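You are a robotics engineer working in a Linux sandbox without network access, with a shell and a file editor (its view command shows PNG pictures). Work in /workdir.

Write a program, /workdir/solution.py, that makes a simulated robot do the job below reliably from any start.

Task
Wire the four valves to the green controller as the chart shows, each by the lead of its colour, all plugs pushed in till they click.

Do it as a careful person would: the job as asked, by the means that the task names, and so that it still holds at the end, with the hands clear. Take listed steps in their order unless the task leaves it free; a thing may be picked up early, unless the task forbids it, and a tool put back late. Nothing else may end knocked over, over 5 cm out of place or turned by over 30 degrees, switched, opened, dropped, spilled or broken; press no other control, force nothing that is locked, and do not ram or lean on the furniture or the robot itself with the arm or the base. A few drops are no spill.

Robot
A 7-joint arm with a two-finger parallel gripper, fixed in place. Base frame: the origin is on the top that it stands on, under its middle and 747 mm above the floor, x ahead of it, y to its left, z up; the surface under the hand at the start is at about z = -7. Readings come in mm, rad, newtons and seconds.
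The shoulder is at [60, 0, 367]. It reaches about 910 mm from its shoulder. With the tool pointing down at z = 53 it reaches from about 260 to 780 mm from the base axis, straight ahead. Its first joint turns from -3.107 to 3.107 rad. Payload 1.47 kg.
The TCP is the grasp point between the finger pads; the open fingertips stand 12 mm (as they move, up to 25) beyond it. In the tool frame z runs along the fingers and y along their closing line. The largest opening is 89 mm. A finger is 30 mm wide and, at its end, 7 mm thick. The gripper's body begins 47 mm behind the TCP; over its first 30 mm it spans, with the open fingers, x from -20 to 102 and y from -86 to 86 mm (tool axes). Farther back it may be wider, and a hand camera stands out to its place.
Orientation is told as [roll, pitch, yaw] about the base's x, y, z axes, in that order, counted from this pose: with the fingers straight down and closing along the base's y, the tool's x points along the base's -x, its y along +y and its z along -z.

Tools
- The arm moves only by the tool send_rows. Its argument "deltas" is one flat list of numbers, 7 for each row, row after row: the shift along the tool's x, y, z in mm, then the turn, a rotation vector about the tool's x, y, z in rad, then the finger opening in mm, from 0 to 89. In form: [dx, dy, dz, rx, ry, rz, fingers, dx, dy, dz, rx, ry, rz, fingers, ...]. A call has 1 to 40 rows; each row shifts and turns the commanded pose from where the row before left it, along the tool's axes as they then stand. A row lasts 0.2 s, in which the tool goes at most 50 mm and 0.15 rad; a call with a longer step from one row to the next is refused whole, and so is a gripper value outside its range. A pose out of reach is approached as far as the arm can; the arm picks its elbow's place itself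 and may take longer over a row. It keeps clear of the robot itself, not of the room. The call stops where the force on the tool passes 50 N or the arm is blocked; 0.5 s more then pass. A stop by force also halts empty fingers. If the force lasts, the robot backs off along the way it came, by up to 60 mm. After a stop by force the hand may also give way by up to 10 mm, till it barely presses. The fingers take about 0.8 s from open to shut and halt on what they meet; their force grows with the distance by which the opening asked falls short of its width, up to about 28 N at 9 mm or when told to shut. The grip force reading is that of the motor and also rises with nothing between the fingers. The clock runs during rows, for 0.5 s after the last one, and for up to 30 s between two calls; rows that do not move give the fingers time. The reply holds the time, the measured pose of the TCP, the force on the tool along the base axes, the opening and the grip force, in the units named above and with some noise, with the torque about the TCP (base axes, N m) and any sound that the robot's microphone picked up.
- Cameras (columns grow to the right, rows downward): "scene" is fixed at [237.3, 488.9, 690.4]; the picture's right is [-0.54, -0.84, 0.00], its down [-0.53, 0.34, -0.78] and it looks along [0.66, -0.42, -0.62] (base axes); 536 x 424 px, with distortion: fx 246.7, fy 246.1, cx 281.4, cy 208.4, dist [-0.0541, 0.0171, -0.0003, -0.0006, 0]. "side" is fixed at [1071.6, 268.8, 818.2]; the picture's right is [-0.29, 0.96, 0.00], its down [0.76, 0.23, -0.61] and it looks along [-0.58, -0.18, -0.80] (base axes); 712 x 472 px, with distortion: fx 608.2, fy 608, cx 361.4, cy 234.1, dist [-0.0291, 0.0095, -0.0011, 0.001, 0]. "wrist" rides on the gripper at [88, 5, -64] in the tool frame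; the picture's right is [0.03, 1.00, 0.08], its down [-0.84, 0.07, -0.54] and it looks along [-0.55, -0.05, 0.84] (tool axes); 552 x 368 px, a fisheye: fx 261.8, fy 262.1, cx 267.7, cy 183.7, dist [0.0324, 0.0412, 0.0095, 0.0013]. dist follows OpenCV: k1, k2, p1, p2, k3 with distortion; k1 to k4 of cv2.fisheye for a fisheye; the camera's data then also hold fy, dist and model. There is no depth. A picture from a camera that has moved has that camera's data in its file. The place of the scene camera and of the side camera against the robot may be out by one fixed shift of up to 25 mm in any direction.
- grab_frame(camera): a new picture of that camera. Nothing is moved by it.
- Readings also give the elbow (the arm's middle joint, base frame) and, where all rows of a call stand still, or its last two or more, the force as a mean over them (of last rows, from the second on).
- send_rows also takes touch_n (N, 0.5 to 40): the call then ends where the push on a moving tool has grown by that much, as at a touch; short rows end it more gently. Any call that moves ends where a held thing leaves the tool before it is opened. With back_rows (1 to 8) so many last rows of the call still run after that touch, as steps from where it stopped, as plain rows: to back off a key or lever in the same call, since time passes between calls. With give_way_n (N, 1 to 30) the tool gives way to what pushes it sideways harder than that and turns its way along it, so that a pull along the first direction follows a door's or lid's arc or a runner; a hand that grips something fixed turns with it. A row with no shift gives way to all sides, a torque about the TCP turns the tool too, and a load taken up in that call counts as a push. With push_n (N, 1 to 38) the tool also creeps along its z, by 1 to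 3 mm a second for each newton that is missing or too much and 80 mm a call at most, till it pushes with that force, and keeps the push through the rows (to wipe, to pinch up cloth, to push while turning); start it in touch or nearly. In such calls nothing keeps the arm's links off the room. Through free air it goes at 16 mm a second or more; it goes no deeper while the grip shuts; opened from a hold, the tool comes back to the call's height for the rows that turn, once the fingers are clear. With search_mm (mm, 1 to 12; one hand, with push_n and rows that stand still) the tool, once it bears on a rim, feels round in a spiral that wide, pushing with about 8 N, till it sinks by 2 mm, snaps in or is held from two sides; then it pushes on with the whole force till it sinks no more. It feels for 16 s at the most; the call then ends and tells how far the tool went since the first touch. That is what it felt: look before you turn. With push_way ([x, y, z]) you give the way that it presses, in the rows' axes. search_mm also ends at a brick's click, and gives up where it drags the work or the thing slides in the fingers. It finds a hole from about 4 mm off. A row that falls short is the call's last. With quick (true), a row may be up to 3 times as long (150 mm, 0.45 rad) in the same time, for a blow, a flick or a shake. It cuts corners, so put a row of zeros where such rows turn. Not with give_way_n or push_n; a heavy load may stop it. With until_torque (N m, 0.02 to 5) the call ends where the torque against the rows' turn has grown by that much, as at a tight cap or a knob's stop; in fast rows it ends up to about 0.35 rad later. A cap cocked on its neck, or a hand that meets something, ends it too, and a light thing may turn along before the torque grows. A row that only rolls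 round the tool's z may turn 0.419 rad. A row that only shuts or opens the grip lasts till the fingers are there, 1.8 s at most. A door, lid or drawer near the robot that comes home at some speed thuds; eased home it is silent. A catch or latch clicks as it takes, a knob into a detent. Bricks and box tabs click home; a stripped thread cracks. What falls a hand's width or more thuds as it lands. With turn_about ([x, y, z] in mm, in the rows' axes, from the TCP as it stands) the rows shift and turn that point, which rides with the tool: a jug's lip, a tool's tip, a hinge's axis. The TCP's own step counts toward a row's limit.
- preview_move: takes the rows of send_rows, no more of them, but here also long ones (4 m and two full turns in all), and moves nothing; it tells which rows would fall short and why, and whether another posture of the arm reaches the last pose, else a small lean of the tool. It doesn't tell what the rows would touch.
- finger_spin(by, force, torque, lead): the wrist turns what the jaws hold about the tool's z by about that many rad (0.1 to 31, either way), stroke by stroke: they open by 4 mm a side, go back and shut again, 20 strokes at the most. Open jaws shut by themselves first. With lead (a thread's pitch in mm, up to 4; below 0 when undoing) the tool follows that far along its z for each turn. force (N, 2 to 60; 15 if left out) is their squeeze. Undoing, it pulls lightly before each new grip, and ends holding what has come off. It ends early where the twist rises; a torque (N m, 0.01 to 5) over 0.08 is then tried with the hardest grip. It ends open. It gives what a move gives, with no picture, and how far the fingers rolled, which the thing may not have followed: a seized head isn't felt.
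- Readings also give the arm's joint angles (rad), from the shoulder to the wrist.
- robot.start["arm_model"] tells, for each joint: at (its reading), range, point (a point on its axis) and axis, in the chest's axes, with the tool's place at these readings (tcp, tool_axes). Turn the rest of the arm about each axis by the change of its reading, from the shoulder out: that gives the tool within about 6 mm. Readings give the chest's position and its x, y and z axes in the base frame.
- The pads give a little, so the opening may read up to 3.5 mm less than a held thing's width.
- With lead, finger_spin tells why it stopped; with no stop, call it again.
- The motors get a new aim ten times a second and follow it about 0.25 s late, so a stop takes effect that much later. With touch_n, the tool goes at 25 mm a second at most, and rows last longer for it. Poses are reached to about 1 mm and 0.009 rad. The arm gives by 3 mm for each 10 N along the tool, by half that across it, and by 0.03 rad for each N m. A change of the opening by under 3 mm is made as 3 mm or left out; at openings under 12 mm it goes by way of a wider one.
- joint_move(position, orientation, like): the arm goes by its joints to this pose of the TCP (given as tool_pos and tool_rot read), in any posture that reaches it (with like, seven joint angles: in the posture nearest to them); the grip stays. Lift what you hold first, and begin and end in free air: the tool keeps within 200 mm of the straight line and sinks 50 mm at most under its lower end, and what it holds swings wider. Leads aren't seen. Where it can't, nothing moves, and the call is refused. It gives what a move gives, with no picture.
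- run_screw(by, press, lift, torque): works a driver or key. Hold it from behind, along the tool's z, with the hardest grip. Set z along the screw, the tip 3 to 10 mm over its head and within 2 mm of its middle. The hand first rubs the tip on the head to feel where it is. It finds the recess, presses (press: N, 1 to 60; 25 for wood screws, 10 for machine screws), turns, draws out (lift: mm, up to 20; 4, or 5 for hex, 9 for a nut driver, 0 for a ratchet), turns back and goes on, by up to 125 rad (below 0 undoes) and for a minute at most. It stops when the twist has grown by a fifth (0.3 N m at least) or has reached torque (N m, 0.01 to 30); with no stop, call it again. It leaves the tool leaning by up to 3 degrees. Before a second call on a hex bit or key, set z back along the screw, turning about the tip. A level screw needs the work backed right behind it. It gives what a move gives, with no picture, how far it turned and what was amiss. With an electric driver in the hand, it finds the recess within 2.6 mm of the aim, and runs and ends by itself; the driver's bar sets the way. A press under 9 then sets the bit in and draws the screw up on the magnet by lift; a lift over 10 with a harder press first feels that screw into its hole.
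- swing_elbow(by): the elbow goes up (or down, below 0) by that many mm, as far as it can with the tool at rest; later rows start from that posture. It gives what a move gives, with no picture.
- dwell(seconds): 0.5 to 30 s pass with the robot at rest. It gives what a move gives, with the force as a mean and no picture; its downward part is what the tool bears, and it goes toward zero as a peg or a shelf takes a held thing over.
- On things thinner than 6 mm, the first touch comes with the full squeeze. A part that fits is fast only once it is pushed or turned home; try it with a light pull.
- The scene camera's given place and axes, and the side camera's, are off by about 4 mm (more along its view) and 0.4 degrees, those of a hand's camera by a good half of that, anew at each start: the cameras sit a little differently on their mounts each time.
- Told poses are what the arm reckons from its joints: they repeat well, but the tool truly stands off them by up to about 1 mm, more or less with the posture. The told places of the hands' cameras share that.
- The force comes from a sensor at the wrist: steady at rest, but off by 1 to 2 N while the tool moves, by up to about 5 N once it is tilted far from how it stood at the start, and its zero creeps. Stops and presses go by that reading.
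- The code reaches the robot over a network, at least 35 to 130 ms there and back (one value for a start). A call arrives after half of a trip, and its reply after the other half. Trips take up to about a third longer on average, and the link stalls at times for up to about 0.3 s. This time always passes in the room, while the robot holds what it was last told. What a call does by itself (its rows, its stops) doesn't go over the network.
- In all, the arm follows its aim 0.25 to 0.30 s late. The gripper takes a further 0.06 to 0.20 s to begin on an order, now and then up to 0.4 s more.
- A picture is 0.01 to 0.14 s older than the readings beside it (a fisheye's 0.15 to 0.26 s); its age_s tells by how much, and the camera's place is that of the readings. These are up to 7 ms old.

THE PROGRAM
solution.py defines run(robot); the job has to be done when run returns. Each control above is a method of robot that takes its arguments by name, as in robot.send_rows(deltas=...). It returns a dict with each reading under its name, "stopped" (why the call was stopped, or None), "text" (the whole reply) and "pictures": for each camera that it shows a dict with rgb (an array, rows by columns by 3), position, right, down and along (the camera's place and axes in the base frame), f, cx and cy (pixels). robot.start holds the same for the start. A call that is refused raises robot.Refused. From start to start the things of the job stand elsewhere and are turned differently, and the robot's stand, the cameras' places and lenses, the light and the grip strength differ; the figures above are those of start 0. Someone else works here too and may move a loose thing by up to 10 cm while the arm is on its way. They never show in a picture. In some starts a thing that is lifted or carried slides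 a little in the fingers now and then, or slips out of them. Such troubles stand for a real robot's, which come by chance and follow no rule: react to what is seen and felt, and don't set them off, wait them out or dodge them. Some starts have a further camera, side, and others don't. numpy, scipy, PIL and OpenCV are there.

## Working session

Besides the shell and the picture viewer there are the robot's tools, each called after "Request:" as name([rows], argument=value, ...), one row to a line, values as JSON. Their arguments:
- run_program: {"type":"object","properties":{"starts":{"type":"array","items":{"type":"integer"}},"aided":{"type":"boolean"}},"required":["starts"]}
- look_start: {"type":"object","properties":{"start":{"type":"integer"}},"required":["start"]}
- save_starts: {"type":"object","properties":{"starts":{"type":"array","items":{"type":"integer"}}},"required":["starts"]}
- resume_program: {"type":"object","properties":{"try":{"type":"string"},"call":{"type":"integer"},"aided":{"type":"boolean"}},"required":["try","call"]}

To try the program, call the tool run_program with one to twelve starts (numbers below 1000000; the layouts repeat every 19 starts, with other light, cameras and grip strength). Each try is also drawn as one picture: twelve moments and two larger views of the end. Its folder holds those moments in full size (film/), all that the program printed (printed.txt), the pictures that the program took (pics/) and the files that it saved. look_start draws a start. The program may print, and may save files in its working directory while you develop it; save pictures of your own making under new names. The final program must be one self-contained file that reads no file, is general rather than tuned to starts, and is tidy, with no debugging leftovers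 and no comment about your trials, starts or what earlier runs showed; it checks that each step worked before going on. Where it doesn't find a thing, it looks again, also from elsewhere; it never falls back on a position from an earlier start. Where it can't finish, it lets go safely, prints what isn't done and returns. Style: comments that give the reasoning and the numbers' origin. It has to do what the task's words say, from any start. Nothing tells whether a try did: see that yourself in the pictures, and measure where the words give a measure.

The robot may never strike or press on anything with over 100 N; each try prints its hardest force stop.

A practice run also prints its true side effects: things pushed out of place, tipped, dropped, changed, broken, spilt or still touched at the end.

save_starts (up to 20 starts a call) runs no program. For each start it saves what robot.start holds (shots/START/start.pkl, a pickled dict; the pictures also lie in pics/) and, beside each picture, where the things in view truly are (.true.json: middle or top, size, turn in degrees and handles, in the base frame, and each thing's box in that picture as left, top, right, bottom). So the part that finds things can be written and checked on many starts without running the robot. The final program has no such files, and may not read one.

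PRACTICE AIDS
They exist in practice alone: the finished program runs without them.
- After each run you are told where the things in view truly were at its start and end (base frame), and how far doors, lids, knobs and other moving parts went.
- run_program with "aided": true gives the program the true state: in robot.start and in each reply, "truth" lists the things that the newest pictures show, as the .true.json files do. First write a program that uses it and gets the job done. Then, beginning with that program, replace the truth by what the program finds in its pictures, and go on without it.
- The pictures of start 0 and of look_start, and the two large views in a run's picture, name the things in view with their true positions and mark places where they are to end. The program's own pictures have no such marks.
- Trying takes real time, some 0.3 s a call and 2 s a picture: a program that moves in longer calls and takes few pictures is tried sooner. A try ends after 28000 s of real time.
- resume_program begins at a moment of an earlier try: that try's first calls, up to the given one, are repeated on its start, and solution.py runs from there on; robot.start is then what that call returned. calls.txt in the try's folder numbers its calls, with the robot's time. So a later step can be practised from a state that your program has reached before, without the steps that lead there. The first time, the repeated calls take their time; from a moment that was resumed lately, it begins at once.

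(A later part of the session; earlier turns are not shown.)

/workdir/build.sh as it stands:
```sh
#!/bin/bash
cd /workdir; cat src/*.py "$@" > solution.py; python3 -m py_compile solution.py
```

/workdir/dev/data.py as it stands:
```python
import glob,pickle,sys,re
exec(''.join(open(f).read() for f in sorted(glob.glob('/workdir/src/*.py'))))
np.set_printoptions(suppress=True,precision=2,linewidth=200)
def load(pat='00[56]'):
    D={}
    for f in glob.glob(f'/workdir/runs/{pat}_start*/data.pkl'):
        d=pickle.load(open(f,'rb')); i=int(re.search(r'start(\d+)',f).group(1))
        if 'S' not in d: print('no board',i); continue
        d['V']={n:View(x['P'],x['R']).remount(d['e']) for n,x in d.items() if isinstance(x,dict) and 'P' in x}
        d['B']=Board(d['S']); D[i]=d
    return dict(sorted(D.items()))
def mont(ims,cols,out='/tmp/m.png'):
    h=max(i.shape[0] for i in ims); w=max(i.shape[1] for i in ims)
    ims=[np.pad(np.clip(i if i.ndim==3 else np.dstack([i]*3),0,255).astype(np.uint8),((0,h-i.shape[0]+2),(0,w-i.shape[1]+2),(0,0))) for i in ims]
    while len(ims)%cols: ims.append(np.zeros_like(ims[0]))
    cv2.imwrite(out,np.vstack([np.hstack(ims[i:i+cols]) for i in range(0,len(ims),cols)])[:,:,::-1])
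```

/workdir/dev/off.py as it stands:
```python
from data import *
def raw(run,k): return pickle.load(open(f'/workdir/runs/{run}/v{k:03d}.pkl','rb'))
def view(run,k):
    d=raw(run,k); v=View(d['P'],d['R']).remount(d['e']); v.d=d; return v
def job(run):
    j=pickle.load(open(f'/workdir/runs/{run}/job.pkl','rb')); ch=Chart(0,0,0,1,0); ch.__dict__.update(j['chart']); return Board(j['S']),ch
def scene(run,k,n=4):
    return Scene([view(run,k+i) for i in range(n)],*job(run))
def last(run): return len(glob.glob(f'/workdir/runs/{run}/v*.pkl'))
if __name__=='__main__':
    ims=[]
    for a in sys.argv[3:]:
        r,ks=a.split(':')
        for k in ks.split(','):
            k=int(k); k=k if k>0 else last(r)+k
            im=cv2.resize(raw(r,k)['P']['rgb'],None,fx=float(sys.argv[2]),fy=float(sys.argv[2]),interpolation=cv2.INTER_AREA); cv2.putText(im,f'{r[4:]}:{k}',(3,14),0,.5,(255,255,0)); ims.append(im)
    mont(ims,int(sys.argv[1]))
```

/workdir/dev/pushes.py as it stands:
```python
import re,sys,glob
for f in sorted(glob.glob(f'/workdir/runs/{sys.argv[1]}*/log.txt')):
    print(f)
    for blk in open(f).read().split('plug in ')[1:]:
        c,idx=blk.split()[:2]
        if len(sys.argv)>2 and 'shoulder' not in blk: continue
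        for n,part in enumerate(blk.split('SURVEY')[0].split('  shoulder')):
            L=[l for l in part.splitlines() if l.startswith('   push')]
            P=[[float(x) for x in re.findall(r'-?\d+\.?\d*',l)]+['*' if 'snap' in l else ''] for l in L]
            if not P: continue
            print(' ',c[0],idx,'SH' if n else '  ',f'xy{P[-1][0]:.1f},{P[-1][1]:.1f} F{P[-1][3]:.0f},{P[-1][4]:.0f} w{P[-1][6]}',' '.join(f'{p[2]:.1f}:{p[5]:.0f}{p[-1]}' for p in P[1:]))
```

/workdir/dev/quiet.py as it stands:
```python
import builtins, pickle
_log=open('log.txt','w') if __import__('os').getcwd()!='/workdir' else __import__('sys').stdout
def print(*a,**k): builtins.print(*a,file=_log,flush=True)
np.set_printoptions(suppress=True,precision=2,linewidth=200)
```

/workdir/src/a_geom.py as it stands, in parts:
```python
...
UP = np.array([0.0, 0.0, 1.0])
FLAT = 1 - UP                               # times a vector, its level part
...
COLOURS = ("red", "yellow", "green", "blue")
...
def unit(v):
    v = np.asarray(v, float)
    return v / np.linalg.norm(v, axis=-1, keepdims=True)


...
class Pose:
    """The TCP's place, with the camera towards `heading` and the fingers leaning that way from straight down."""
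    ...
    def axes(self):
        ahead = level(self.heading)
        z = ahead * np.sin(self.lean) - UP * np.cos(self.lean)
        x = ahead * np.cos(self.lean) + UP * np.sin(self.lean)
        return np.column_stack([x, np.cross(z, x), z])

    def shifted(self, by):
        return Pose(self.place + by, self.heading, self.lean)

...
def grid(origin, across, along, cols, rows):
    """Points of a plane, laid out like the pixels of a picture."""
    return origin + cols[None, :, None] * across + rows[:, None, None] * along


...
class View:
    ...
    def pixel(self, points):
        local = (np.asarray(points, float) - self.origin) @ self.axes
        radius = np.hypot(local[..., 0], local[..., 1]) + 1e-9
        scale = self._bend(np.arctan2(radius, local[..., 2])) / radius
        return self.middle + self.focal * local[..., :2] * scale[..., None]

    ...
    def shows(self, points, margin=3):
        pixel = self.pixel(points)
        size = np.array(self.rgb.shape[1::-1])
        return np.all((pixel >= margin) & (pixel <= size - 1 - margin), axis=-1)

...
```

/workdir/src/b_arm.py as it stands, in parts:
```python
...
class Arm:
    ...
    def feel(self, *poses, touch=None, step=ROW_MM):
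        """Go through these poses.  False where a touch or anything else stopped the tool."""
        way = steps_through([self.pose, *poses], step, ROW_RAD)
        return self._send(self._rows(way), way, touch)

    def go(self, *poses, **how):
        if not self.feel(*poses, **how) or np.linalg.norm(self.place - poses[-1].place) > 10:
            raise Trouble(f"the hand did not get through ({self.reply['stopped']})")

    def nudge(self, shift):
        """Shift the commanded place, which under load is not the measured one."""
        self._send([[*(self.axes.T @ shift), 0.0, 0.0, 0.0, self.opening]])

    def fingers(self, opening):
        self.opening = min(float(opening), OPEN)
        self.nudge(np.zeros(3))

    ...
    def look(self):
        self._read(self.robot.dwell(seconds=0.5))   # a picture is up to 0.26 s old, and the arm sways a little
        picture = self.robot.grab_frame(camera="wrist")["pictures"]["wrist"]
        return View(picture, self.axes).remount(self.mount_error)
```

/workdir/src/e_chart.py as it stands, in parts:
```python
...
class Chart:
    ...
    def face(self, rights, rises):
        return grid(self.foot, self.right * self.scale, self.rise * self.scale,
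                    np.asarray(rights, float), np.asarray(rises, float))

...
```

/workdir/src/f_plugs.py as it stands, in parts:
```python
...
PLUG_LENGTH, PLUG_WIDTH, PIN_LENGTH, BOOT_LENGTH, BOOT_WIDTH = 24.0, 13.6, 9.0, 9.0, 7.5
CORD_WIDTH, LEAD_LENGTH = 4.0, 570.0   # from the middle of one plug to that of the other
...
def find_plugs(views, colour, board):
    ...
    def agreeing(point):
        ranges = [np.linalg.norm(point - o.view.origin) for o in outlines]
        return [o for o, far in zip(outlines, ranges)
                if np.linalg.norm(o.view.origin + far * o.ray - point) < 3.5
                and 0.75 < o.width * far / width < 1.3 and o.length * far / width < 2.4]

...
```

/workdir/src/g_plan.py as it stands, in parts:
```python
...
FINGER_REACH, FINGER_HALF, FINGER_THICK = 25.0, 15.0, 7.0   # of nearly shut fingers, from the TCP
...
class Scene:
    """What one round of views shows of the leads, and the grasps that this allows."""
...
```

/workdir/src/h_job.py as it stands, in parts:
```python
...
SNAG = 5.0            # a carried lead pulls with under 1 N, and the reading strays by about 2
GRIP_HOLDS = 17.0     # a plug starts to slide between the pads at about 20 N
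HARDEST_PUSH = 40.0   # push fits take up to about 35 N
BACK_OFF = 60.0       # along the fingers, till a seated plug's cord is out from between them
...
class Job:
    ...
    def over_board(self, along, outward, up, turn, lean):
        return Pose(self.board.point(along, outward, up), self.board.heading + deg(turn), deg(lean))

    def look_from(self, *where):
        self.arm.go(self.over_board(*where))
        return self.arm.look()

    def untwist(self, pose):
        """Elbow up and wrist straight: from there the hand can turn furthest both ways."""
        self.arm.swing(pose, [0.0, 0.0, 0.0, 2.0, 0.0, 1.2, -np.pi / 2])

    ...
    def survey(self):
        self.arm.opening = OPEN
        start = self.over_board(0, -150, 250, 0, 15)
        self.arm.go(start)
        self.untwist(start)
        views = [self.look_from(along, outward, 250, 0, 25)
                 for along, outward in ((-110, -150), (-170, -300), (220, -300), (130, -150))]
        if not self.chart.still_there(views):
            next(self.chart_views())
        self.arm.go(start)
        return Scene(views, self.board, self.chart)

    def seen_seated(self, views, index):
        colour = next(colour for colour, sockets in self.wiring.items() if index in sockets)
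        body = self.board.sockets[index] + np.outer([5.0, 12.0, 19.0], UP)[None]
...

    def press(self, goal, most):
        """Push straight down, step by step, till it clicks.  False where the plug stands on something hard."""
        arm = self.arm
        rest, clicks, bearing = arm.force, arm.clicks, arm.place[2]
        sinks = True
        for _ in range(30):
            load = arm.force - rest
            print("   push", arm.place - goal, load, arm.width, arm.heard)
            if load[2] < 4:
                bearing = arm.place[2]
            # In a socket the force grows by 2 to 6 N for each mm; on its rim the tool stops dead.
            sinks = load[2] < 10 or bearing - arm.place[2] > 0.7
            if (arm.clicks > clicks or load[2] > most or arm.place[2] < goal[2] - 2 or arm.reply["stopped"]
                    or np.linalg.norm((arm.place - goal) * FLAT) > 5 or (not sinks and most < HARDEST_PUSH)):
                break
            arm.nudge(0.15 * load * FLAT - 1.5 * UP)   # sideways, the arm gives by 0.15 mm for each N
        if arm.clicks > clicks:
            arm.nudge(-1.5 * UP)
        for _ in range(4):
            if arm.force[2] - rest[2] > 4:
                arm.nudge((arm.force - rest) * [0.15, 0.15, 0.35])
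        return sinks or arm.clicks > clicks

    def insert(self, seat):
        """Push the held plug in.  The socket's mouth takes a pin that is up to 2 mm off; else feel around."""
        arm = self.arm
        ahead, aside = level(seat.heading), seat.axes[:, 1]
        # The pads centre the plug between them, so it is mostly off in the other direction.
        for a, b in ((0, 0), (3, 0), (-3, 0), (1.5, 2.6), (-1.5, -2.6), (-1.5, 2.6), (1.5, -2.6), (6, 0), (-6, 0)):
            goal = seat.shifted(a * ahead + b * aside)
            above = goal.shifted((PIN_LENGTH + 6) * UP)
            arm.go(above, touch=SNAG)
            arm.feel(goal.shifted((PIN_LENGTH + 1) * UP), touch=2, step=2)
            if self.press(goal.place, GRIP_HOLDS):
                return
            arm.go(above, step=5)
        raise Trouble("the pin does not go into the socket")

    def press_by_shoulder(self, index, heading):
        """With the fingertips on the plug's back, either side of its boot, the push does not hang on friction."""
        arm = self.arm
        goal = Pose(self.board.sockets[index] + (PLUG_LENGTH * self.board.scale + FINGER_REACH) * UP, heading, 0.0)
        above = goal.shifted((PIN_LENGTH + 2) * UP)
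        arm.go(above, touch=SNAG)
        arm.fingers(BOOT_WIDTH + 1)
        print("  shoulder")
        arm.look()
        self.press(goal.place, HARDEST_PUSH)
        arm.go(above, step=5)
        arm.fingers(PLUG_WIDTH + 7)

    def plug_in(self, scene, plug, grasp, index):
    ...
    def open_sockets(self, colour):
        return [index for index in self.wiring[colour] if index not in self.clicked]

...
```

View /tmp/m.png

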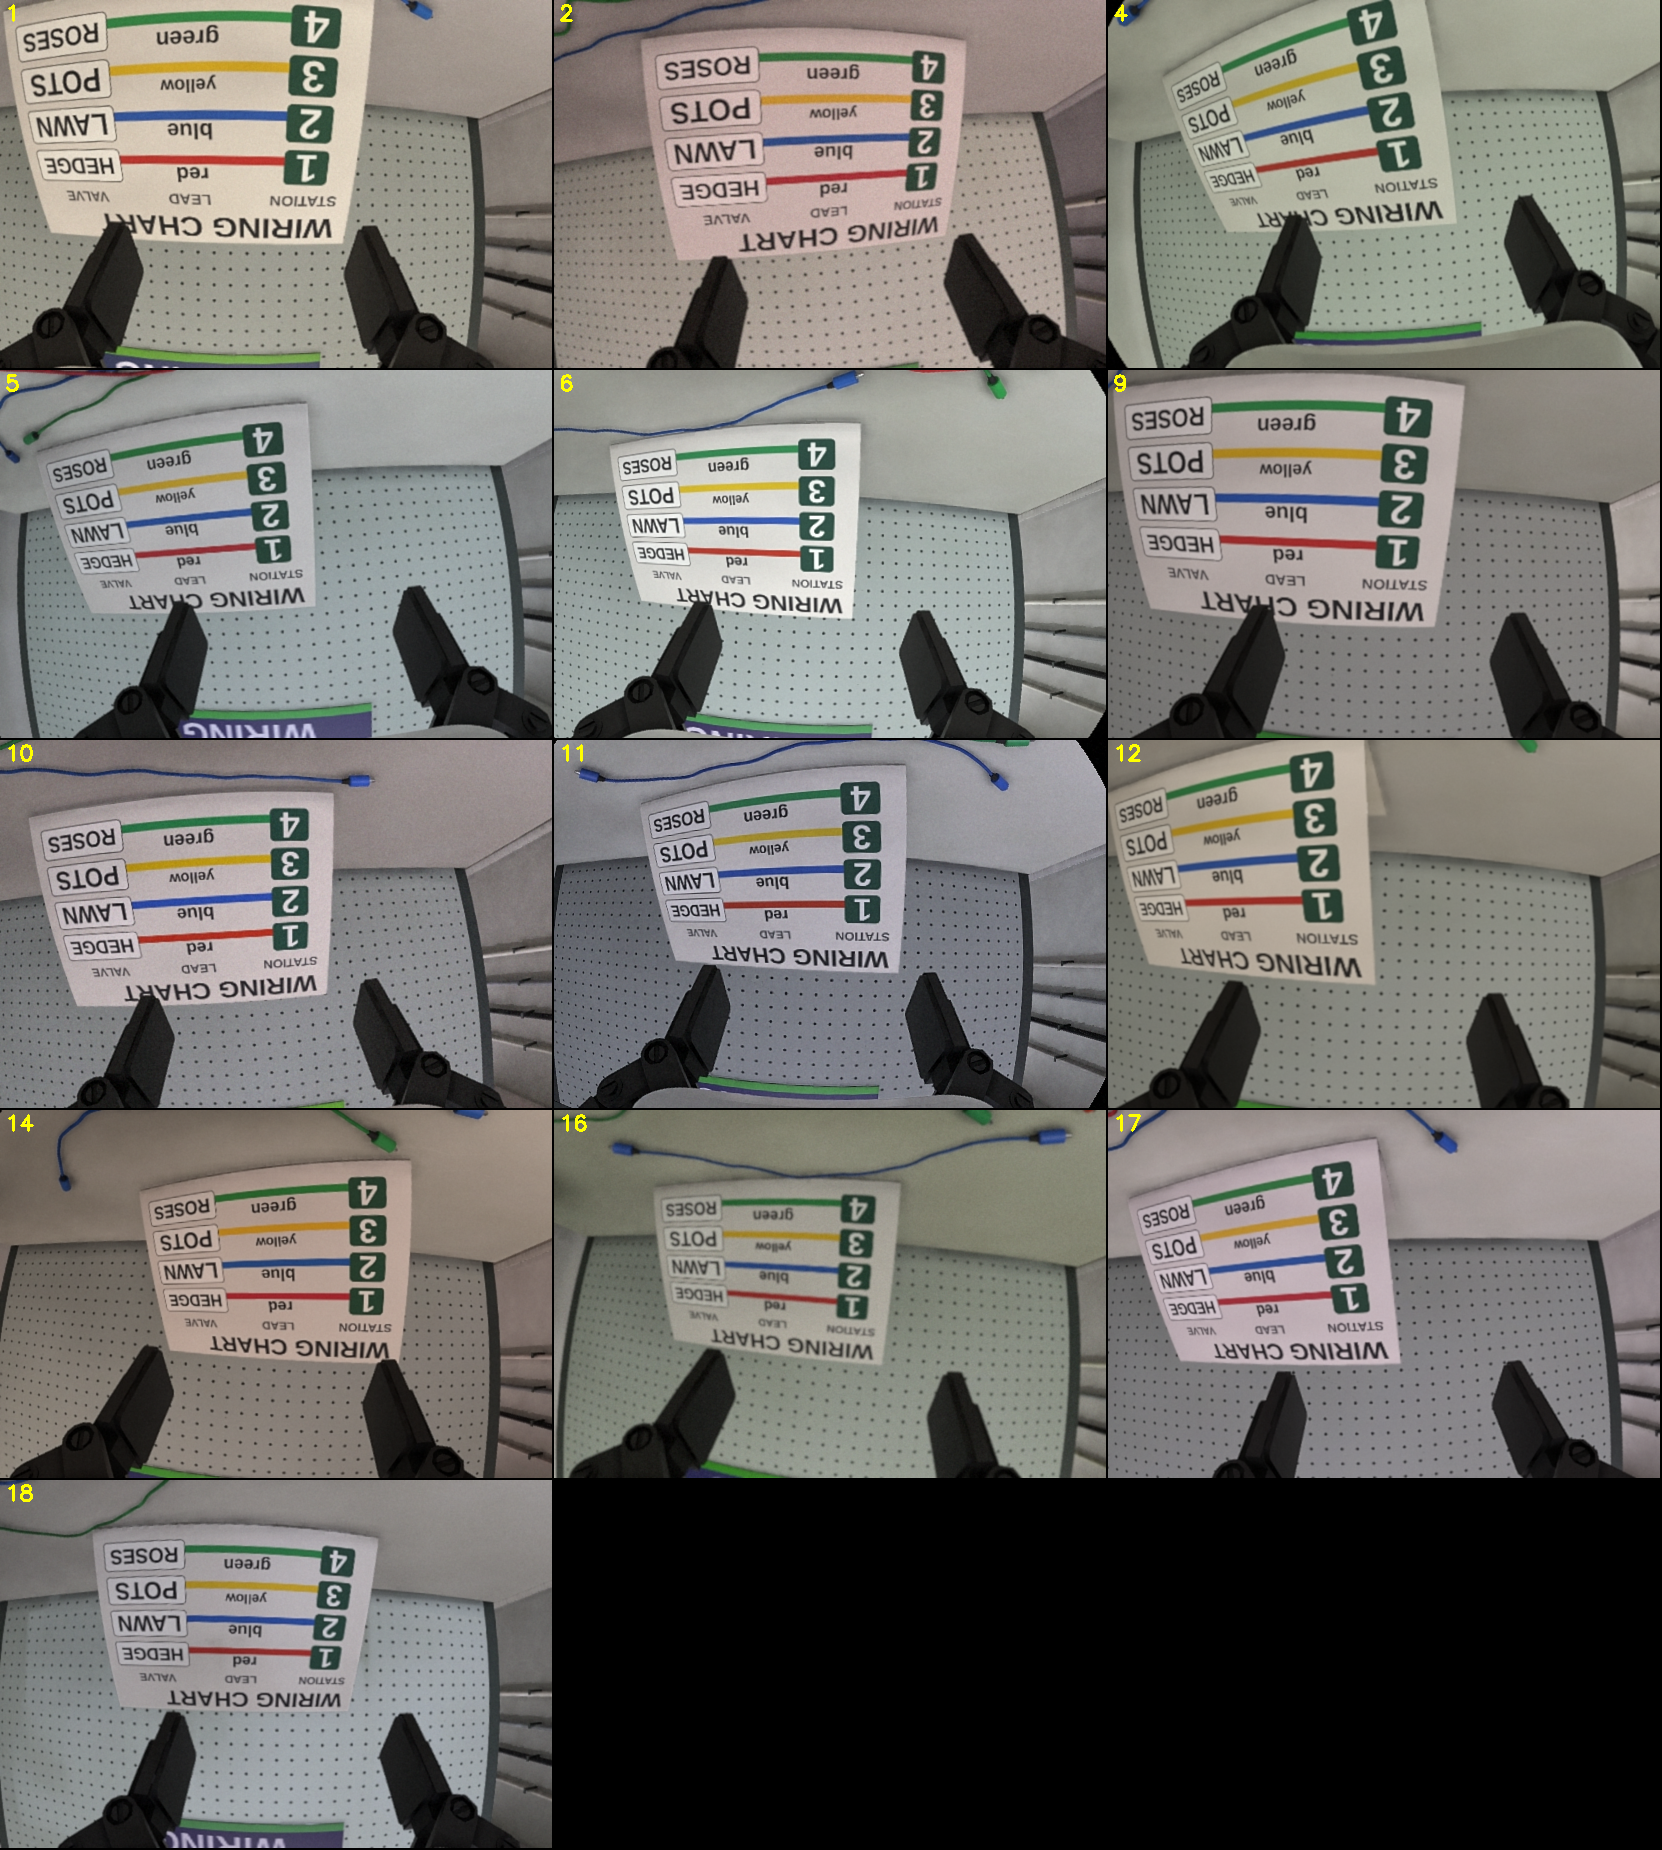

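```bash
cd /workdir && python3 - <<'EOF'
import re
p='src/h_job.py'; s=open(p).read()
def rep(a,b):
    global s
    assert s.count(a)==1,(s.count(a),a); s=s.replace(a,b)
rep('''GRIP_HOLDS = 17.0     # a plug starts to slide between the pads at about 20 N
HARDEST_PUSH = 40.0   # push fits take up to about 35 N''','''GRIP_HOLDS = 28.0     # at more, a plug slides between the pads
HARDEST_PUSH = 42.0   # push fits take up to about 35 N''')
rep('''        self.arm.go(self.over_board(*where))
        return self.arm.look()''','''        self.arm.feel(self.over_board(*where))   # a view from short of there serves as well
        return self.arm.look()''')
rep('''        self.arm.go(start)
        return Scene(views, self.board, self.chart)
''','''        self.arm.go(start)
        scene = Scene(views, self.board, self.chart)
        if any(len(scene.loose[colour]) < len(self.open_sockets(colour)) for colour in COLOURS):
            # A finger or a cord hides a plug.  With the hand turned towards either end they hide other places.
            views += [self.look_from(along, outward, 250, turn, 35) for along, outward, turn in (
                (-30, -200, 70), (-110, -290, 70), (170, -290, -70), (70, -200, -70))]
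            self.arm.go(start)
            self.untwist(start)
            scene = Scene(views, self.board, self.chart)
        return scene
''')
a=s.index('    def press(self'); b=s.index('    def insert(')
s=s[:a]+'''    def press(self, goal, gripped):
        """Push straight down, step by step, till it clicks.  False where the plug stands on something hard."""
        arm = self.arm
        rest, clicks, bearing = arm.force, arm.clicks, arm.place[2]
        sinks = True
        for _ in range(30):
            load, off = arm.force - rest, arm.place - goal
            print("   push", off, load, arm.width, arm.heard)
            if load[2] < 4:
                bearing = arm.place[2]
            # In a socket the force grows by 2 to 6 N for each mm; on its rim the tool stops dead.
            sinks = not gripped or load[2] < 10 or bearing - arm.place[2] > 0.7
            if (arm.clicks > clicks or load[2] > (GRIP_HOLDS if gripped else HARDEST_PUSH) or not sinks
                    or off[2] < -2 or np.linalg.norm(off * FLAT) > 5):
                break
            # Under load the arm strays sideways.  A gripped plug tells that as a force (0.15 mm for each N).
            arm.nudge((0.15 * load if gripped else -0.8 * off) * FLAT - 1.5 * UP)
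        if arm.clicks > clicks and gripped:
            arm.nudge(-1.5 * UP)
        for _ in range(5):
            load = arm.force - rest
            if load[2] > 4:
                arm.nudge((0.15 * load if gripped else goal - arm.place) * FLAT + 0.35 * load[2] * UP)
        return sinks or arm.clicks > clicks

'''+s[b:]
rep('self.press(goal.place, GRIP_HOLDS)','self.press(goal.place, gripped=True)')
rep('''        arm.fingers(BOOT_WIDTH + 1)
        print("  shoulder")
        arm.look()
        self.press(goal.place, HARDEST_PUSH)
        arm.go(above, step=5)
        arm.fingers(PLUG_WIDTH + 7)
''','''        arm.fingers(CORD_WIDTH + 2)
        print("  shoulder")
        arm.look()
        self.press(goal.place, gripped=False)
        arm.nudge(2 * UP)
        arm.fingers(PLUG_WIDTH + 7)
''')
open(p,'w').write(s)
p='src/f_plugs.py'; s=open(p).read()
rep('0.75 < o.width * far / width < 1.3 and o.length * far / width < 2.4','0.75 < o.width * far / width < 1.6 and o.length * far / width < 2.5')
open(p,'w').write(s)
EOF
cat > dev/t_blue.py <<'EOF'

def _open(self,colour): return [i for i in self.wiring[colour] if i not in self.clicked] if colour=='blue' else []
Job.open_sockets=_open
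_pairs=Job.pairs
def _p(self,scene,colour):
    P=_pairs(self,scene,colour)
    return sorted(P,key=lambda e:-e[0].middle[0]) if P and max(e[0].middle[0] for e in P)>860 else P
Job.pairs=_p
_ins=Job.insert
def _insert(self,seat):
    arm=self.arm; c=arm.clicks
    _ins(self,seat)
    S=self.board.sockets[np.linalg.norm((self.board.sockets-(seat.place+30*seat.axes[:,2]))*FLAT,axis=1).argmin()]
    arm.fingers(arm.width+7)
    goal=Pose(S+(6+FINGER_REACH)*UP,seat.heading,0.0)
    arm.go(goal.shifted(12*UP),touch=SNAG); arm.go(goal.shifted(3*UP),touch=SNAG)
    arm.fingers(0); print('  shoulder upright', 'after click' if arm.clicks>c else 'no click yet', arm.reply['gripper_force']); arm.look()
    self.press(goal.place,False)
Job.insert=_insert
MOST_ROUNDS=5
EOF
./build.sh dev/quiet.py dev/debug.py dev/t_blue.py
```

```text
(no output)
```

Request:
run_program(starts=[0,4,10], aided=true)

```text
start 0: the program ran to its end; ended at 287 s after 179 calls; force stops 0; side effects: none; picture: runs/010_start0/film.png
truly, at the start (base frame, mm): red lead middle [576.0, -49.0, -3.0]; red plug middle [839.0, -35.0, 0.0], turned -64.0 degrees; red plug middle [308.0, 5.0, 0.0], turned 86.0 degrees; blue lead middle [423.0, -77.0, -5.0]; blue plug middle [701.0, -108.0, 0.0], turned -100.0 degrees; blue plug middle [161.0, -98.0, 0.0], turned 141.0 degrees; yellow lead middle [440.0, 25.0, -5.0]; yellow plug middle [659.0, 73.0, 0.0], turned -41.0 degrees; yellow plug middle [188.0, 8.0, 0.0], turned 117.0 degrees; green lead middle [566.0, -89.0, -4.0]; green plug middle [842.0, -60.0, 0.0], turned -26.0 degrees; green plug middle [293.0, -112.0, 0.0], turned -104.0 degrees; wiring chart middle [587.0, -279.0, 125.0], turned -179.0 degrees
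truly, at the end (base frame, mm): red lead middle [575.0, -33.0, -5.0]; red plug middle [850.0, -41.0, 1.0], turned -31.0 degrees; red plug middle [305.0, 4.0, 0.0], turned 86.0 degrees; blue lead middle [615.0, 85.0, 62.0]; blue plug middle [716.0, 169.0, 82.0], turned -91.0 degrees; blue plug middle [502.0, 161.0, 58.0], turned 94.0 degrees; yellow lead middle [440.0, 25.0, -4.0]; yellow plug middle [659.0, 73.0, 0.0], turned -41.0 degrees; yellow plug middle [187.0, 8.0, 0.0], turned 115.0 degrees; green lead middle [588.0, -8.0, -1.0]; green plug middle [846.0, -60.0, 0.0], turned -114.0 degrees; green plug middle [332.0, -87.0, 0.0], turned 121.0 degrees

start 4: the program ran to its end; ended at 411 s after 244 calls; force stops 0; side effects: none; picture: runs/010_start4/film.png
truly, at the start (base frame, mm): red lead middle [577.0, -72.0, -5.0]; red plug middle [852.0, -107.0, 0.0], turned -93.0 degrees; red plug middle [302.0, -46.0, 0.0], turned 14.0 degrees; blue lead middle [601.0, -129.0, -3.0]; blue plug middle [872.0, -146.0, 0.0], turned -83.0 degrees; blue plug middle [330.0, -87.0, 0.0], turned 98.0 degrees; yellow lead middle [482.0, -28.0, -5.0]; yellow plug middle [754.0, -32.0, 0.0], turned -75.0 degrees; yellow plug middle [215.0, 38.0, 0.0], turned -110.0 degrees; green lead middle [400.0, -16.0, -3.0]; green plug middle [624.0, -115.0, 0.0], turned 131.0 degrees; green plug middle [173.0, 23.0, 1.0], turned 133.0 degrees; wiring chart middle [461.0, -275.0, 126.0], turned -171.0 degrees
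truly, at the end (base frame, mm): red lead middle [577.0, -65.0, -5.0]; red plug middle [851.0, -107.0, 0.0], turned 82.0 degrees; red plug middle [302.0, -46.0, 0.0], turned 89.0 degrees; blue lead middle [597.0, -18.0, 63.0]; blue plug middle [766.0, -74.0, 3.0], turned -92.0 degrees; blue plug middle [520.0, 125.0, 63.0], turned 45.0 degrees; yellow lead middle [482.0, -28.0, -5.0]; yellow plug middle [754.0, -32.0, 0.0], turned -77.0 degrees; yellow plug middle [215.0, 38.0, 0.0], turned -112.0 degrees; green lead middle [375.0, -5.0, 0.0]; green plug middle [601.0, -131.0, 0.0], turned -145.0 degrees; green plug middle [145.0, -7.0, 0.0], turned 63.0 degrees; wiring chart middle [445.0, -239.0, 134.0], turned -159.0 degrees

start 10: the program ran to its end; ended at 463 s after 282 calls; force stops 0; side effects: none; picture: runs/010_start10/film.png
truly, at the start (base frame, mm): red lead middle [423.0, -52.0, -3.0]; red plug middle [692.0, -99.0, 0.0], turned 179.0 degrees; red plug middle [153.0, -5.0, 0.0], turned 78.0 degrees; blue lead middle [453.0, -169.0, -5.0]; blue plug middle [724.0, -242.0, 0.0], turned 91.0 degrees; blue plug middle [223.0, -27.0, 0.0], turned 17.0 degrees; yellow lead middle [523.0, -56.0, -4.0]; yellow plug middle [785.0, -108.0, 0.0], turned -89.0 degrees; yellow plug middle [263.0, -17.0, 0.0], turned 103.0 degrees; green lead middle [581.0, -78.0, -4.0]; green plug middle [861.0, -55.0, 0.0], turned 95.0 degrees; green plug middle [301.0, -95.0, 0.0], turned 86.0 degrees; wiring chart middle [469.0, -327.0, 125.0], turned 171.0 degrees
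truly, at the end (base frame, mm): red lead middle [423.0, -52.0, -3.0]; red plug middle [692.0, -99.0, 0.0], turned 176.0 degrees; red plug middle [153.0, -5.0, 0.0], turned 82.0 degrees; blue lead middle [583.0, -6.0, 86.0]; blue plug middle [725.0, 57.0, 82.0], turned -8.0 degrees; blue plug middle [510.0, 85.0, 58.0], turned -92.0 degrees; yellow lead middle [523.0, -56.0, -4.0]; yellow plug middle [785.0, -109.0, 0.0], turned -89.0 degrees; yellow plug middle [263.0, -17.0, 0.0], turned 103.0 degrees; green lead middle [581.0, -78.0, -4.0]; green plug middle [861.0, -55.0, 0.0], turned -92.0 degrees; green plug middle [301.0, -94.0, 0.0], turned 85.0 degrees
```

```bash
cd /workdir; for d in runs/010*; do echo == $d; grep -E "^(SURVEY|plug in|lay out|TROUBLE|GAVE|DONE|no way|  HEARD|  shoulder|Trace)" $d/log.txt | cut -c1-200; done; cd dev; python3 pushes.py 010
```

```text
== runs/010_start0
SURVEY call 28 t 39.4 []
plug in blue 4 [164. -96.  -0.] [224.  50.] 26 -1
  shoulder upright after click 27.8
SURVEY call 101 t 162.6 [4]
plug in blue 7 [ 697. -109.   -0.] [-0. 57.] 26 1
  shoulder upright after click 28.2
DONE [4, 7]
== runs/010_start10
SURVEY call 28 t 40.5 []
lay out blue [235. -64.  -4.] [108.  25. 174.] [280. -70.  -0.] True
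SURVEY call 61 t 99.5 []
plug in blue 4 [243. -65.  -0.] [186.  57.] 26 -1
  shoulder upright after click 28.0
SURVEY call 131 t 217.5 [4]
lay out blue [ 710. -225.   -2.] [-14.   0.  -6.] [ 690. -155.   -0.] True
SURVEY call 162 t 276.8 [4]
plug in blue 7 [ 736. -161.   -0.] [-8. 57.] 26 1
TROUBLE the hand did not get through (stopped in row 2: the held thing left the tool; the commanded pose is now the measured one)
SURVEY call 197 t 331.2 [4]
plug in blue 7 [ 726. -199.   -0.] [-8. 57.] 26 -1
  shoulder upright after click 28.2
DONE [4, 7]
== runs/010_start4
SURVEY call 28 t 39.6 []
lay out blue [ 743. -171.   -5.] [13.  0. -3.] [635. -60.   0.] True
SURVEY call 64 t 104.3 []
plug in blue 4 [325. -91.   0.] [221.  50.] 27 -1
  shoulder upright after click 27.9
SURVEY call 147 t 235.6 [4]
lay out blue [720. -68.  13.] [-6.  0. -3.] [714. -64.   0.] True
SURVEY call 181 t 297.4 [4]
plug in blue 7 [761. -67.   0.] [-8. 57.] 27 -1
TROUBLE a finger landed on something
SURVEY call 210 t 348.8 [4]
lay out blue [730. -69.  21.] [-3.  0. -3.] [727. -65.   0.] False
DONE [4]
/workdir/runs/010_start0/log.txt
  b 4    xy0.0,1.2 F-1,-0 w13.5 7.9:1 7.3:4 6.9:5 6.3:7 5.9:9 5.8:12 4.7:13 4.4:15 4.0:17 3.5:20 0.0:17*
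  b 4 SH xy-0.4,0.9 F-9,-4 w13.5 3.8:4 3.8:6 3.8:11 3.8:12 3.6:16 3.6:19 3.5:23 2.5:24 1.2:24 0.7:25 -0.8:26 -2.2:26
  b 7    xy-0.1,0.2 F-2,-1 w13.5 8.8:0 8.1:1 6.8:3 6.4:4 6.1:6 4.9:6 4.8:7 4.4:9 3.8:10 0.9:8*
  b 7 SH xy0.4,-0.2 F-16,-6 w13.5 3.6:3 3.6:5 3.6:8 3.6:9 3.6:12 3.6:14 3.6:17 3.6:19 3.6:22 3.6:23 2.3:24 1.3:25 0.5:25 -0.2:26 -1.7:26 -3.7:27
/workdir/runs/010_start10/log.txt
  b 4    xy0.1,0.5 F-1,-1 w14.0 8.9:0 7.3:2 6.3:3 5.9:5 5.1:6 4.3:8 3.4:11 2.3:11 0.7:11*
  b 4 SH xy0.2,0.3 F-6,1 w14.0 3.0:3 2.9:6 2.9:9 2.8:14 2.8:16 2.8:18 2.5:21 2.4:23 0.7:25 0.2:25 -1.0:26 -2.5:27
  b 7    xy-0.6,0.1 F-0,-1 w13.7 8.7:0 7.9:2 7.5:4 7.0:5 6.6:7 6.4:8 6.1:10 5.2:11 5.0:13 4.7:14 4.4:15 4.2:16 3.6:19 3.3:20 -0.2:16*
  b 7 SH xy0.2,-0.5 F-12,-5 w13.7 2.6:2 2.6:6 2.6:7 2.6:9 2.6:11 2.6:14 2.6:16 2.6:19 2.5:20 2.4:23 2.0:24 1.3:25 0.3:24 -0.7:25 -2.0:26
/workdir/runs/010_start4/log.txt
  b 4    xy-0.2,0.8 F-1,-1 w14.8 8.7:0 7.9:2 6.9:4 6.2:6 5.9:7 5.0:10 4.8:11 4.0:15 3.6:17 3.4:20 3.1:22 2.9:24 0.6:22 -0.1:23 -0.5:25 -3.2:23*
  b 4 SH xy-0.1,0.4 F-8,-4 w14.8 1.9:2 1.9:5 1.9:8 1.9:10 1.8:15 1.7:17 1.2:20 1.2:21 1.1:25 0.5:27 -0.6:27 -1.8:28 -2.6:28
```

```bash
cd /workdir/dev; cat > t1.py <<'EOF'
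from off import *
for r in ['010_start4']:
  prev=None
  for k in range(1,last(r)+1):
    d=raw(r,k)
    for t in d['truth'] or []:
        if 'chart' in t['name']:
            c=np.round(t['centre']).tolist()
            if c!=prev: print(r,k,d['call'],c)
            prev=c
print(t)
EOF
python3 t1.py; ls ../runs/010_start4/film; grep -E "\[v|^lay|^plug" ../runs/010_start4/log.txt | tr -d '\n' | cut -c1-1500
```

```text
010_start4 2 7 [461.0, -275.0, 126.0]
010_start4 15 69 [445.0, -241.0, 134.0]
010_start4 17 75 [445.0, -240.0, 134.0]
010_start4 26 158 [446.0, -240.0, 134.0]
010_start4 32 192 [445.0, -239.0, 134.0]
{'name': 'wiring chart', 'centre': [445.0, -239.0, 134.0], 'size': [421.0, 193.0, 266.0], 'yaw': -159.0, 'tilt': 2, 'foot_top_z': [-7.0, 274.0]}
00_0s.png
01_24s.png
02_43s.png
03_65s.png
04_88s.png
05_117s.png
06_142s.png
07_184s.png
08_229s.png
09_287s.png
10_337s.png
11_411s.png
    [v10 call 33]    [v11 call 36]    [v12 call 39]    [v13 call 42]lay out blue [ 743. -171.   -5.] [13.  0. -3.] [635. -60.   0.] True    [v14 call 53]    [v15 call 69]    [v16 call 72]    [v17 call 75]    [v18 call 78]    [v19 call 81]plug in blue 4 [325. -91.   0.] [221.  50.] 27 -1    [v20 call 87]    [v21 call 96] true blue plug [-0.7 -0.1 30.9] tilt 88    [v22 call 102] true blue plug [-0.9 -0.1 31.2] tilt 2    [v23 call 129] true blue plug [-0.3 -0.2 24. ] tilt 3    [v24 call 152]    [v25 call 155]    [v26 call 158]    [v27 call 161]    [v28 call 164]lay out blue [720. -68.  13.] [-6.  0. -3.] [714. -64.   0.] True    [v29 call 170]    [v30 call 186]    [v31 call 189]    [v32 call 192]    [v33 call 195]    [v34 call 198]plug in blue 7 [761. -67.   0.] [-8. 57.] 27 -1    [v35 call 204]    [v36 call 215]    [v37 call 218]    [v38 call 221]    [v39 call 224]    [v40 call 227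]lay out blue [730. -69.  21.] [-3.  0. -3.] [727. -65.   0.] False    [v41 call 233]
```

View /workdir/runs/010_start4/film.png

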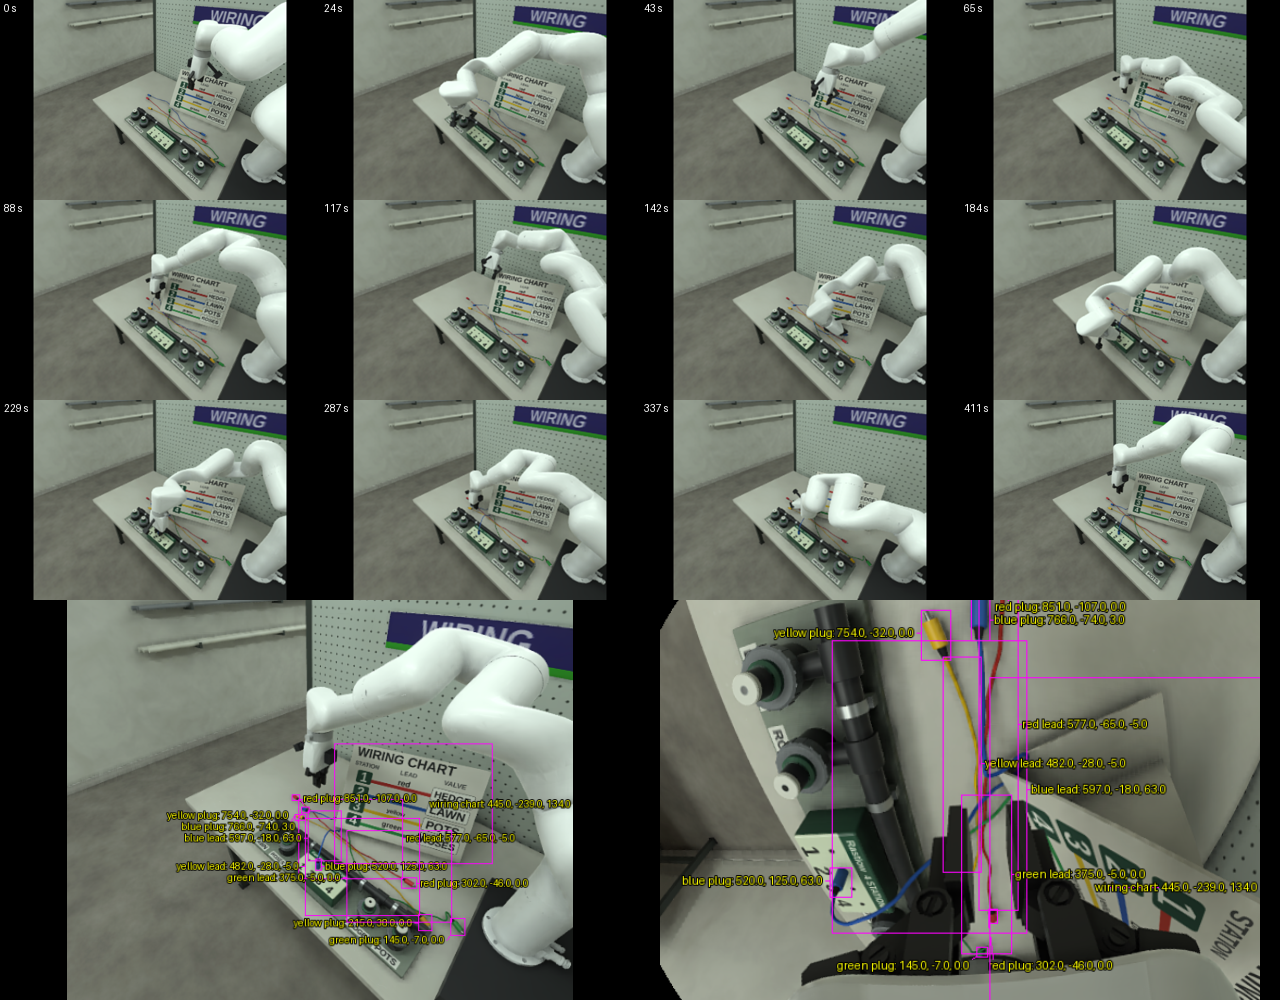

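```bash
cd /workdir/dev; cat > t1.py <<'EOF'
from off import *
r='010_start4'; B,ch=job(r); ims=[]
c0=ch.face([-200],[0])[0,0]; print(c0,ch.scale)
for rr,k,c in [(r,12,c0),(r,13,c0),(r,14,c0),(r,29,c0+[-35,70,10]),(r,41,c0+[-35,70,10]),('009_start4',88,c0+[-28,49,0])]+[('009_start4',k,c0) for k in range(14,75) if view('009_start4',k).shows(c0,30) and np.linalg.norm(view('009_start4',k).origin-c0)<230]:
    v=view(rr,k); ray=unit(c-v.origin); a=unit(np.cross(v.axes[:,1],ray)); st=np.arange(-60,60,.3)
    p=v.pixel(grid(c,a,np.cross(ray,a),st,st)).astype(np.float32)
    im=cv2.remap(v.rgb,p[...,0],p[...,1],cv2.INTER_CUBIC)*1.3; im=np.clip(im,0,255).astype(np.uint8); cv2.putText(im,f'{rr[:3]}:{k}',(3,14),0,.5,(255,255,0)); ims.append(im)
mont(ims[:12],4)
EOF
python3 t1.py; awk '$1>=51 && $1<=64' ../runs/010_start4/trace.txt | cut -c1-90
```

```text
[616.15 -85.    -6.93] 1.0773826506756354
51 65.3 [ 751.1 -210.2   73.6] [13. -0.] F [-0.15  0.07 -0.07] w 0.0 q [-0.28  1.42 -0.06 
52 66.4 [ 751.2 -210.2   73.9] [13. -0.] F [-0.13 -0.01 -0.18] w 0.0 q [-0.28  1.42 -0.06 
54 69.7 [ 743.9 -171.1   35.9] [13.  0.] F [-0.08 -0.04 -0.15] w 0.0 q [-0.22  1.29 -0.06 
55 71.3 [ 743.9 -171.2   35.9] [13.  0.] F [-0.17 -0.12 -0.09] w 15.9 q [-0.22  1.29 -0.06
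56 74.1 [ 743.7 -171.4   18.3] [13. -0.] F [-0.6 -0.1  0.6] w 15.9 q [-0.22  1.35 -0.06  0
57 75.3 [ 743.7 -171.5   19.5] [13. -0.] F [-0.29 -0.19 -0.14] w 15.9 q [-0.22  1.35 -0.06
58 76.7 [ 743.7 -171.5   19.4] [13. -0.] F [-0.18 -0.23 -0.15] w 3.5 q [-0.22  1.35 -0.06 
59 82.0 [ 743.2 -171.3  126.1] [13. -0.] F [-0.68 -0.29 -1.74] w 3.5 q [-0.22  1.11 -0.06 
60 87.6 [699.4 -63.5 135.8] [-3.  0.] F [-0.38 -0.48 -1.74] w 3.5 q [-0.03  0.81 -0.1   1.
61 93.7 [633.9 -59.6  25.9] [-3. -0.] F [ 0.33 -0.22  0.17] w 3.5 q [-0.02  0.85 -0.08  1.
62 95.3 [634.  -59.6  25.9] [-3. -0.] F [ 0.07 -0.15 -0.05] w 15.7 q [-0.02  0.85 -0.08  1
63 98.5 [634.5 -60.8  79.7] [-3. -0.] F [-0.12 -0.46 -0.33] w 15.7 q [-0.02  0.72 -0.09  1
64 104.3 [634.6 -60.9 200.4] [-3. -0.] F [-0.22 -0.38 -0.38] w 15.7 q [-0.01  0.5  -0.12  
```

View /tmp/m.png

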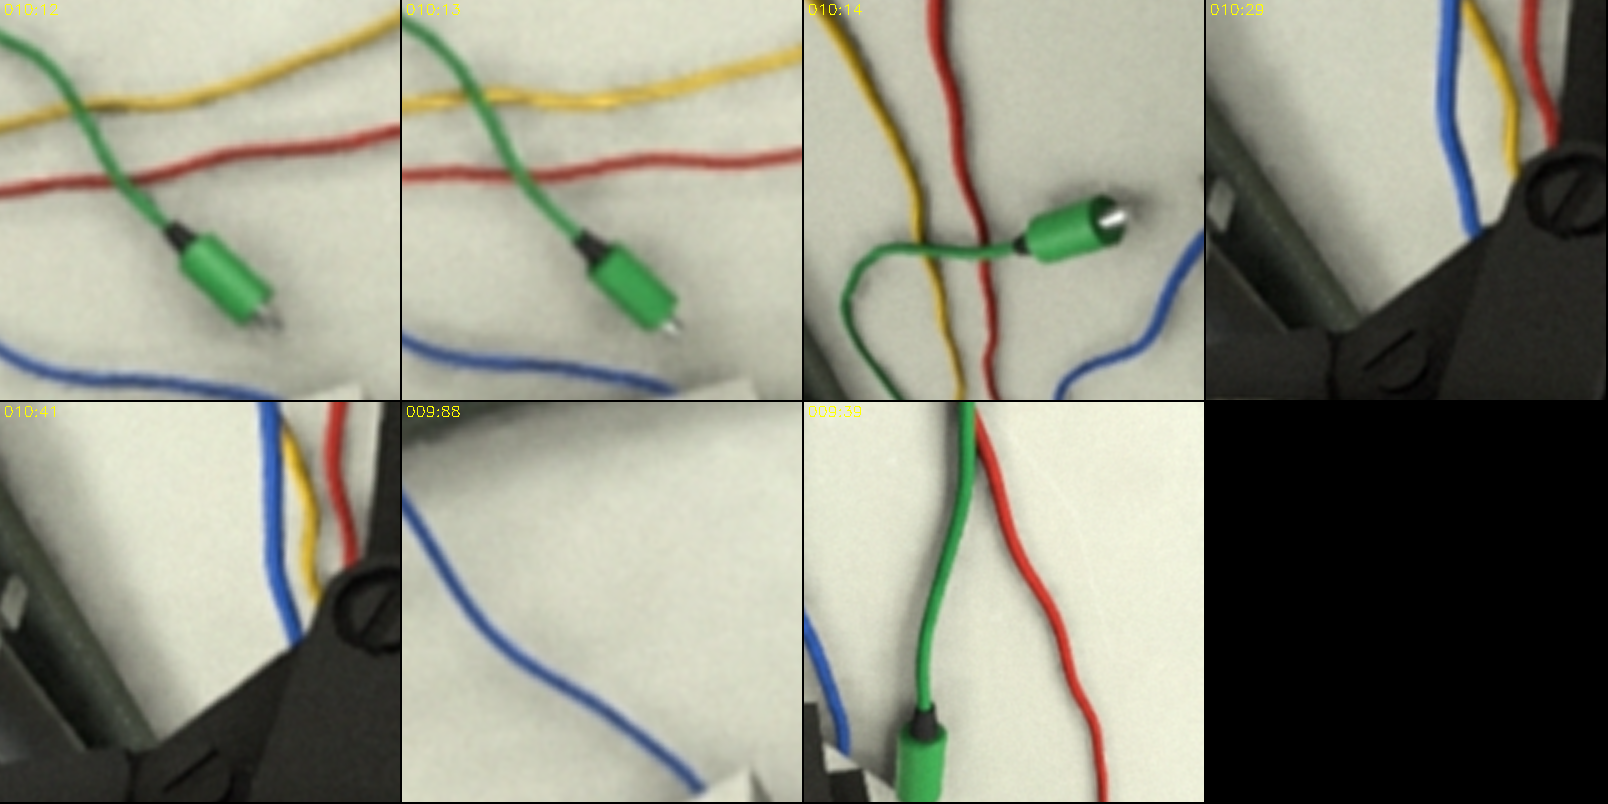

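```bash
cd /workdir/dev; cat > t1.py <<'EOF'
from off import *
r='010_start4'; B,ch=job(r); ims=[]
c1=ch.face([-200],[0])[0,0]; c0=np.array([650,-150,-5.])
for rr,k,c in [(r,12,c0),(r,13,c0),(r,14,c0),('009_start4',39,c0),(r,17,c1),(r,18,c1),(r,26,c1),(r,32,c1),(r,33,c1),(r,38,c1),('009_start4',88,c0+[-28,49,0]),('009_start4',89,c0+[-28,49,0])]:
    v=view(rr,k); ray=unit(c-v.origin); a=unit(np.cross(v.axes[:,1],ray)); st=np.arange(-60,60,.33)
    p=v.pixel(grid(c,a,np.cross(ray,a),st,st)).astype(np.float32)
    im=cv2.remap(v.rgb,p[...,0],p[...,1],cv2.INTER_CUBIC)*1.3; im=np.clip(im,0,255).astype(np.uint8); cv2.putText(im,f'{rr[:3]}:{k}',(3,14),0,.5,(255,0,0)); ims.append(im)
mont(ims[:12],4)
EOF
python3 t1.py
```

```text
(no output)
```

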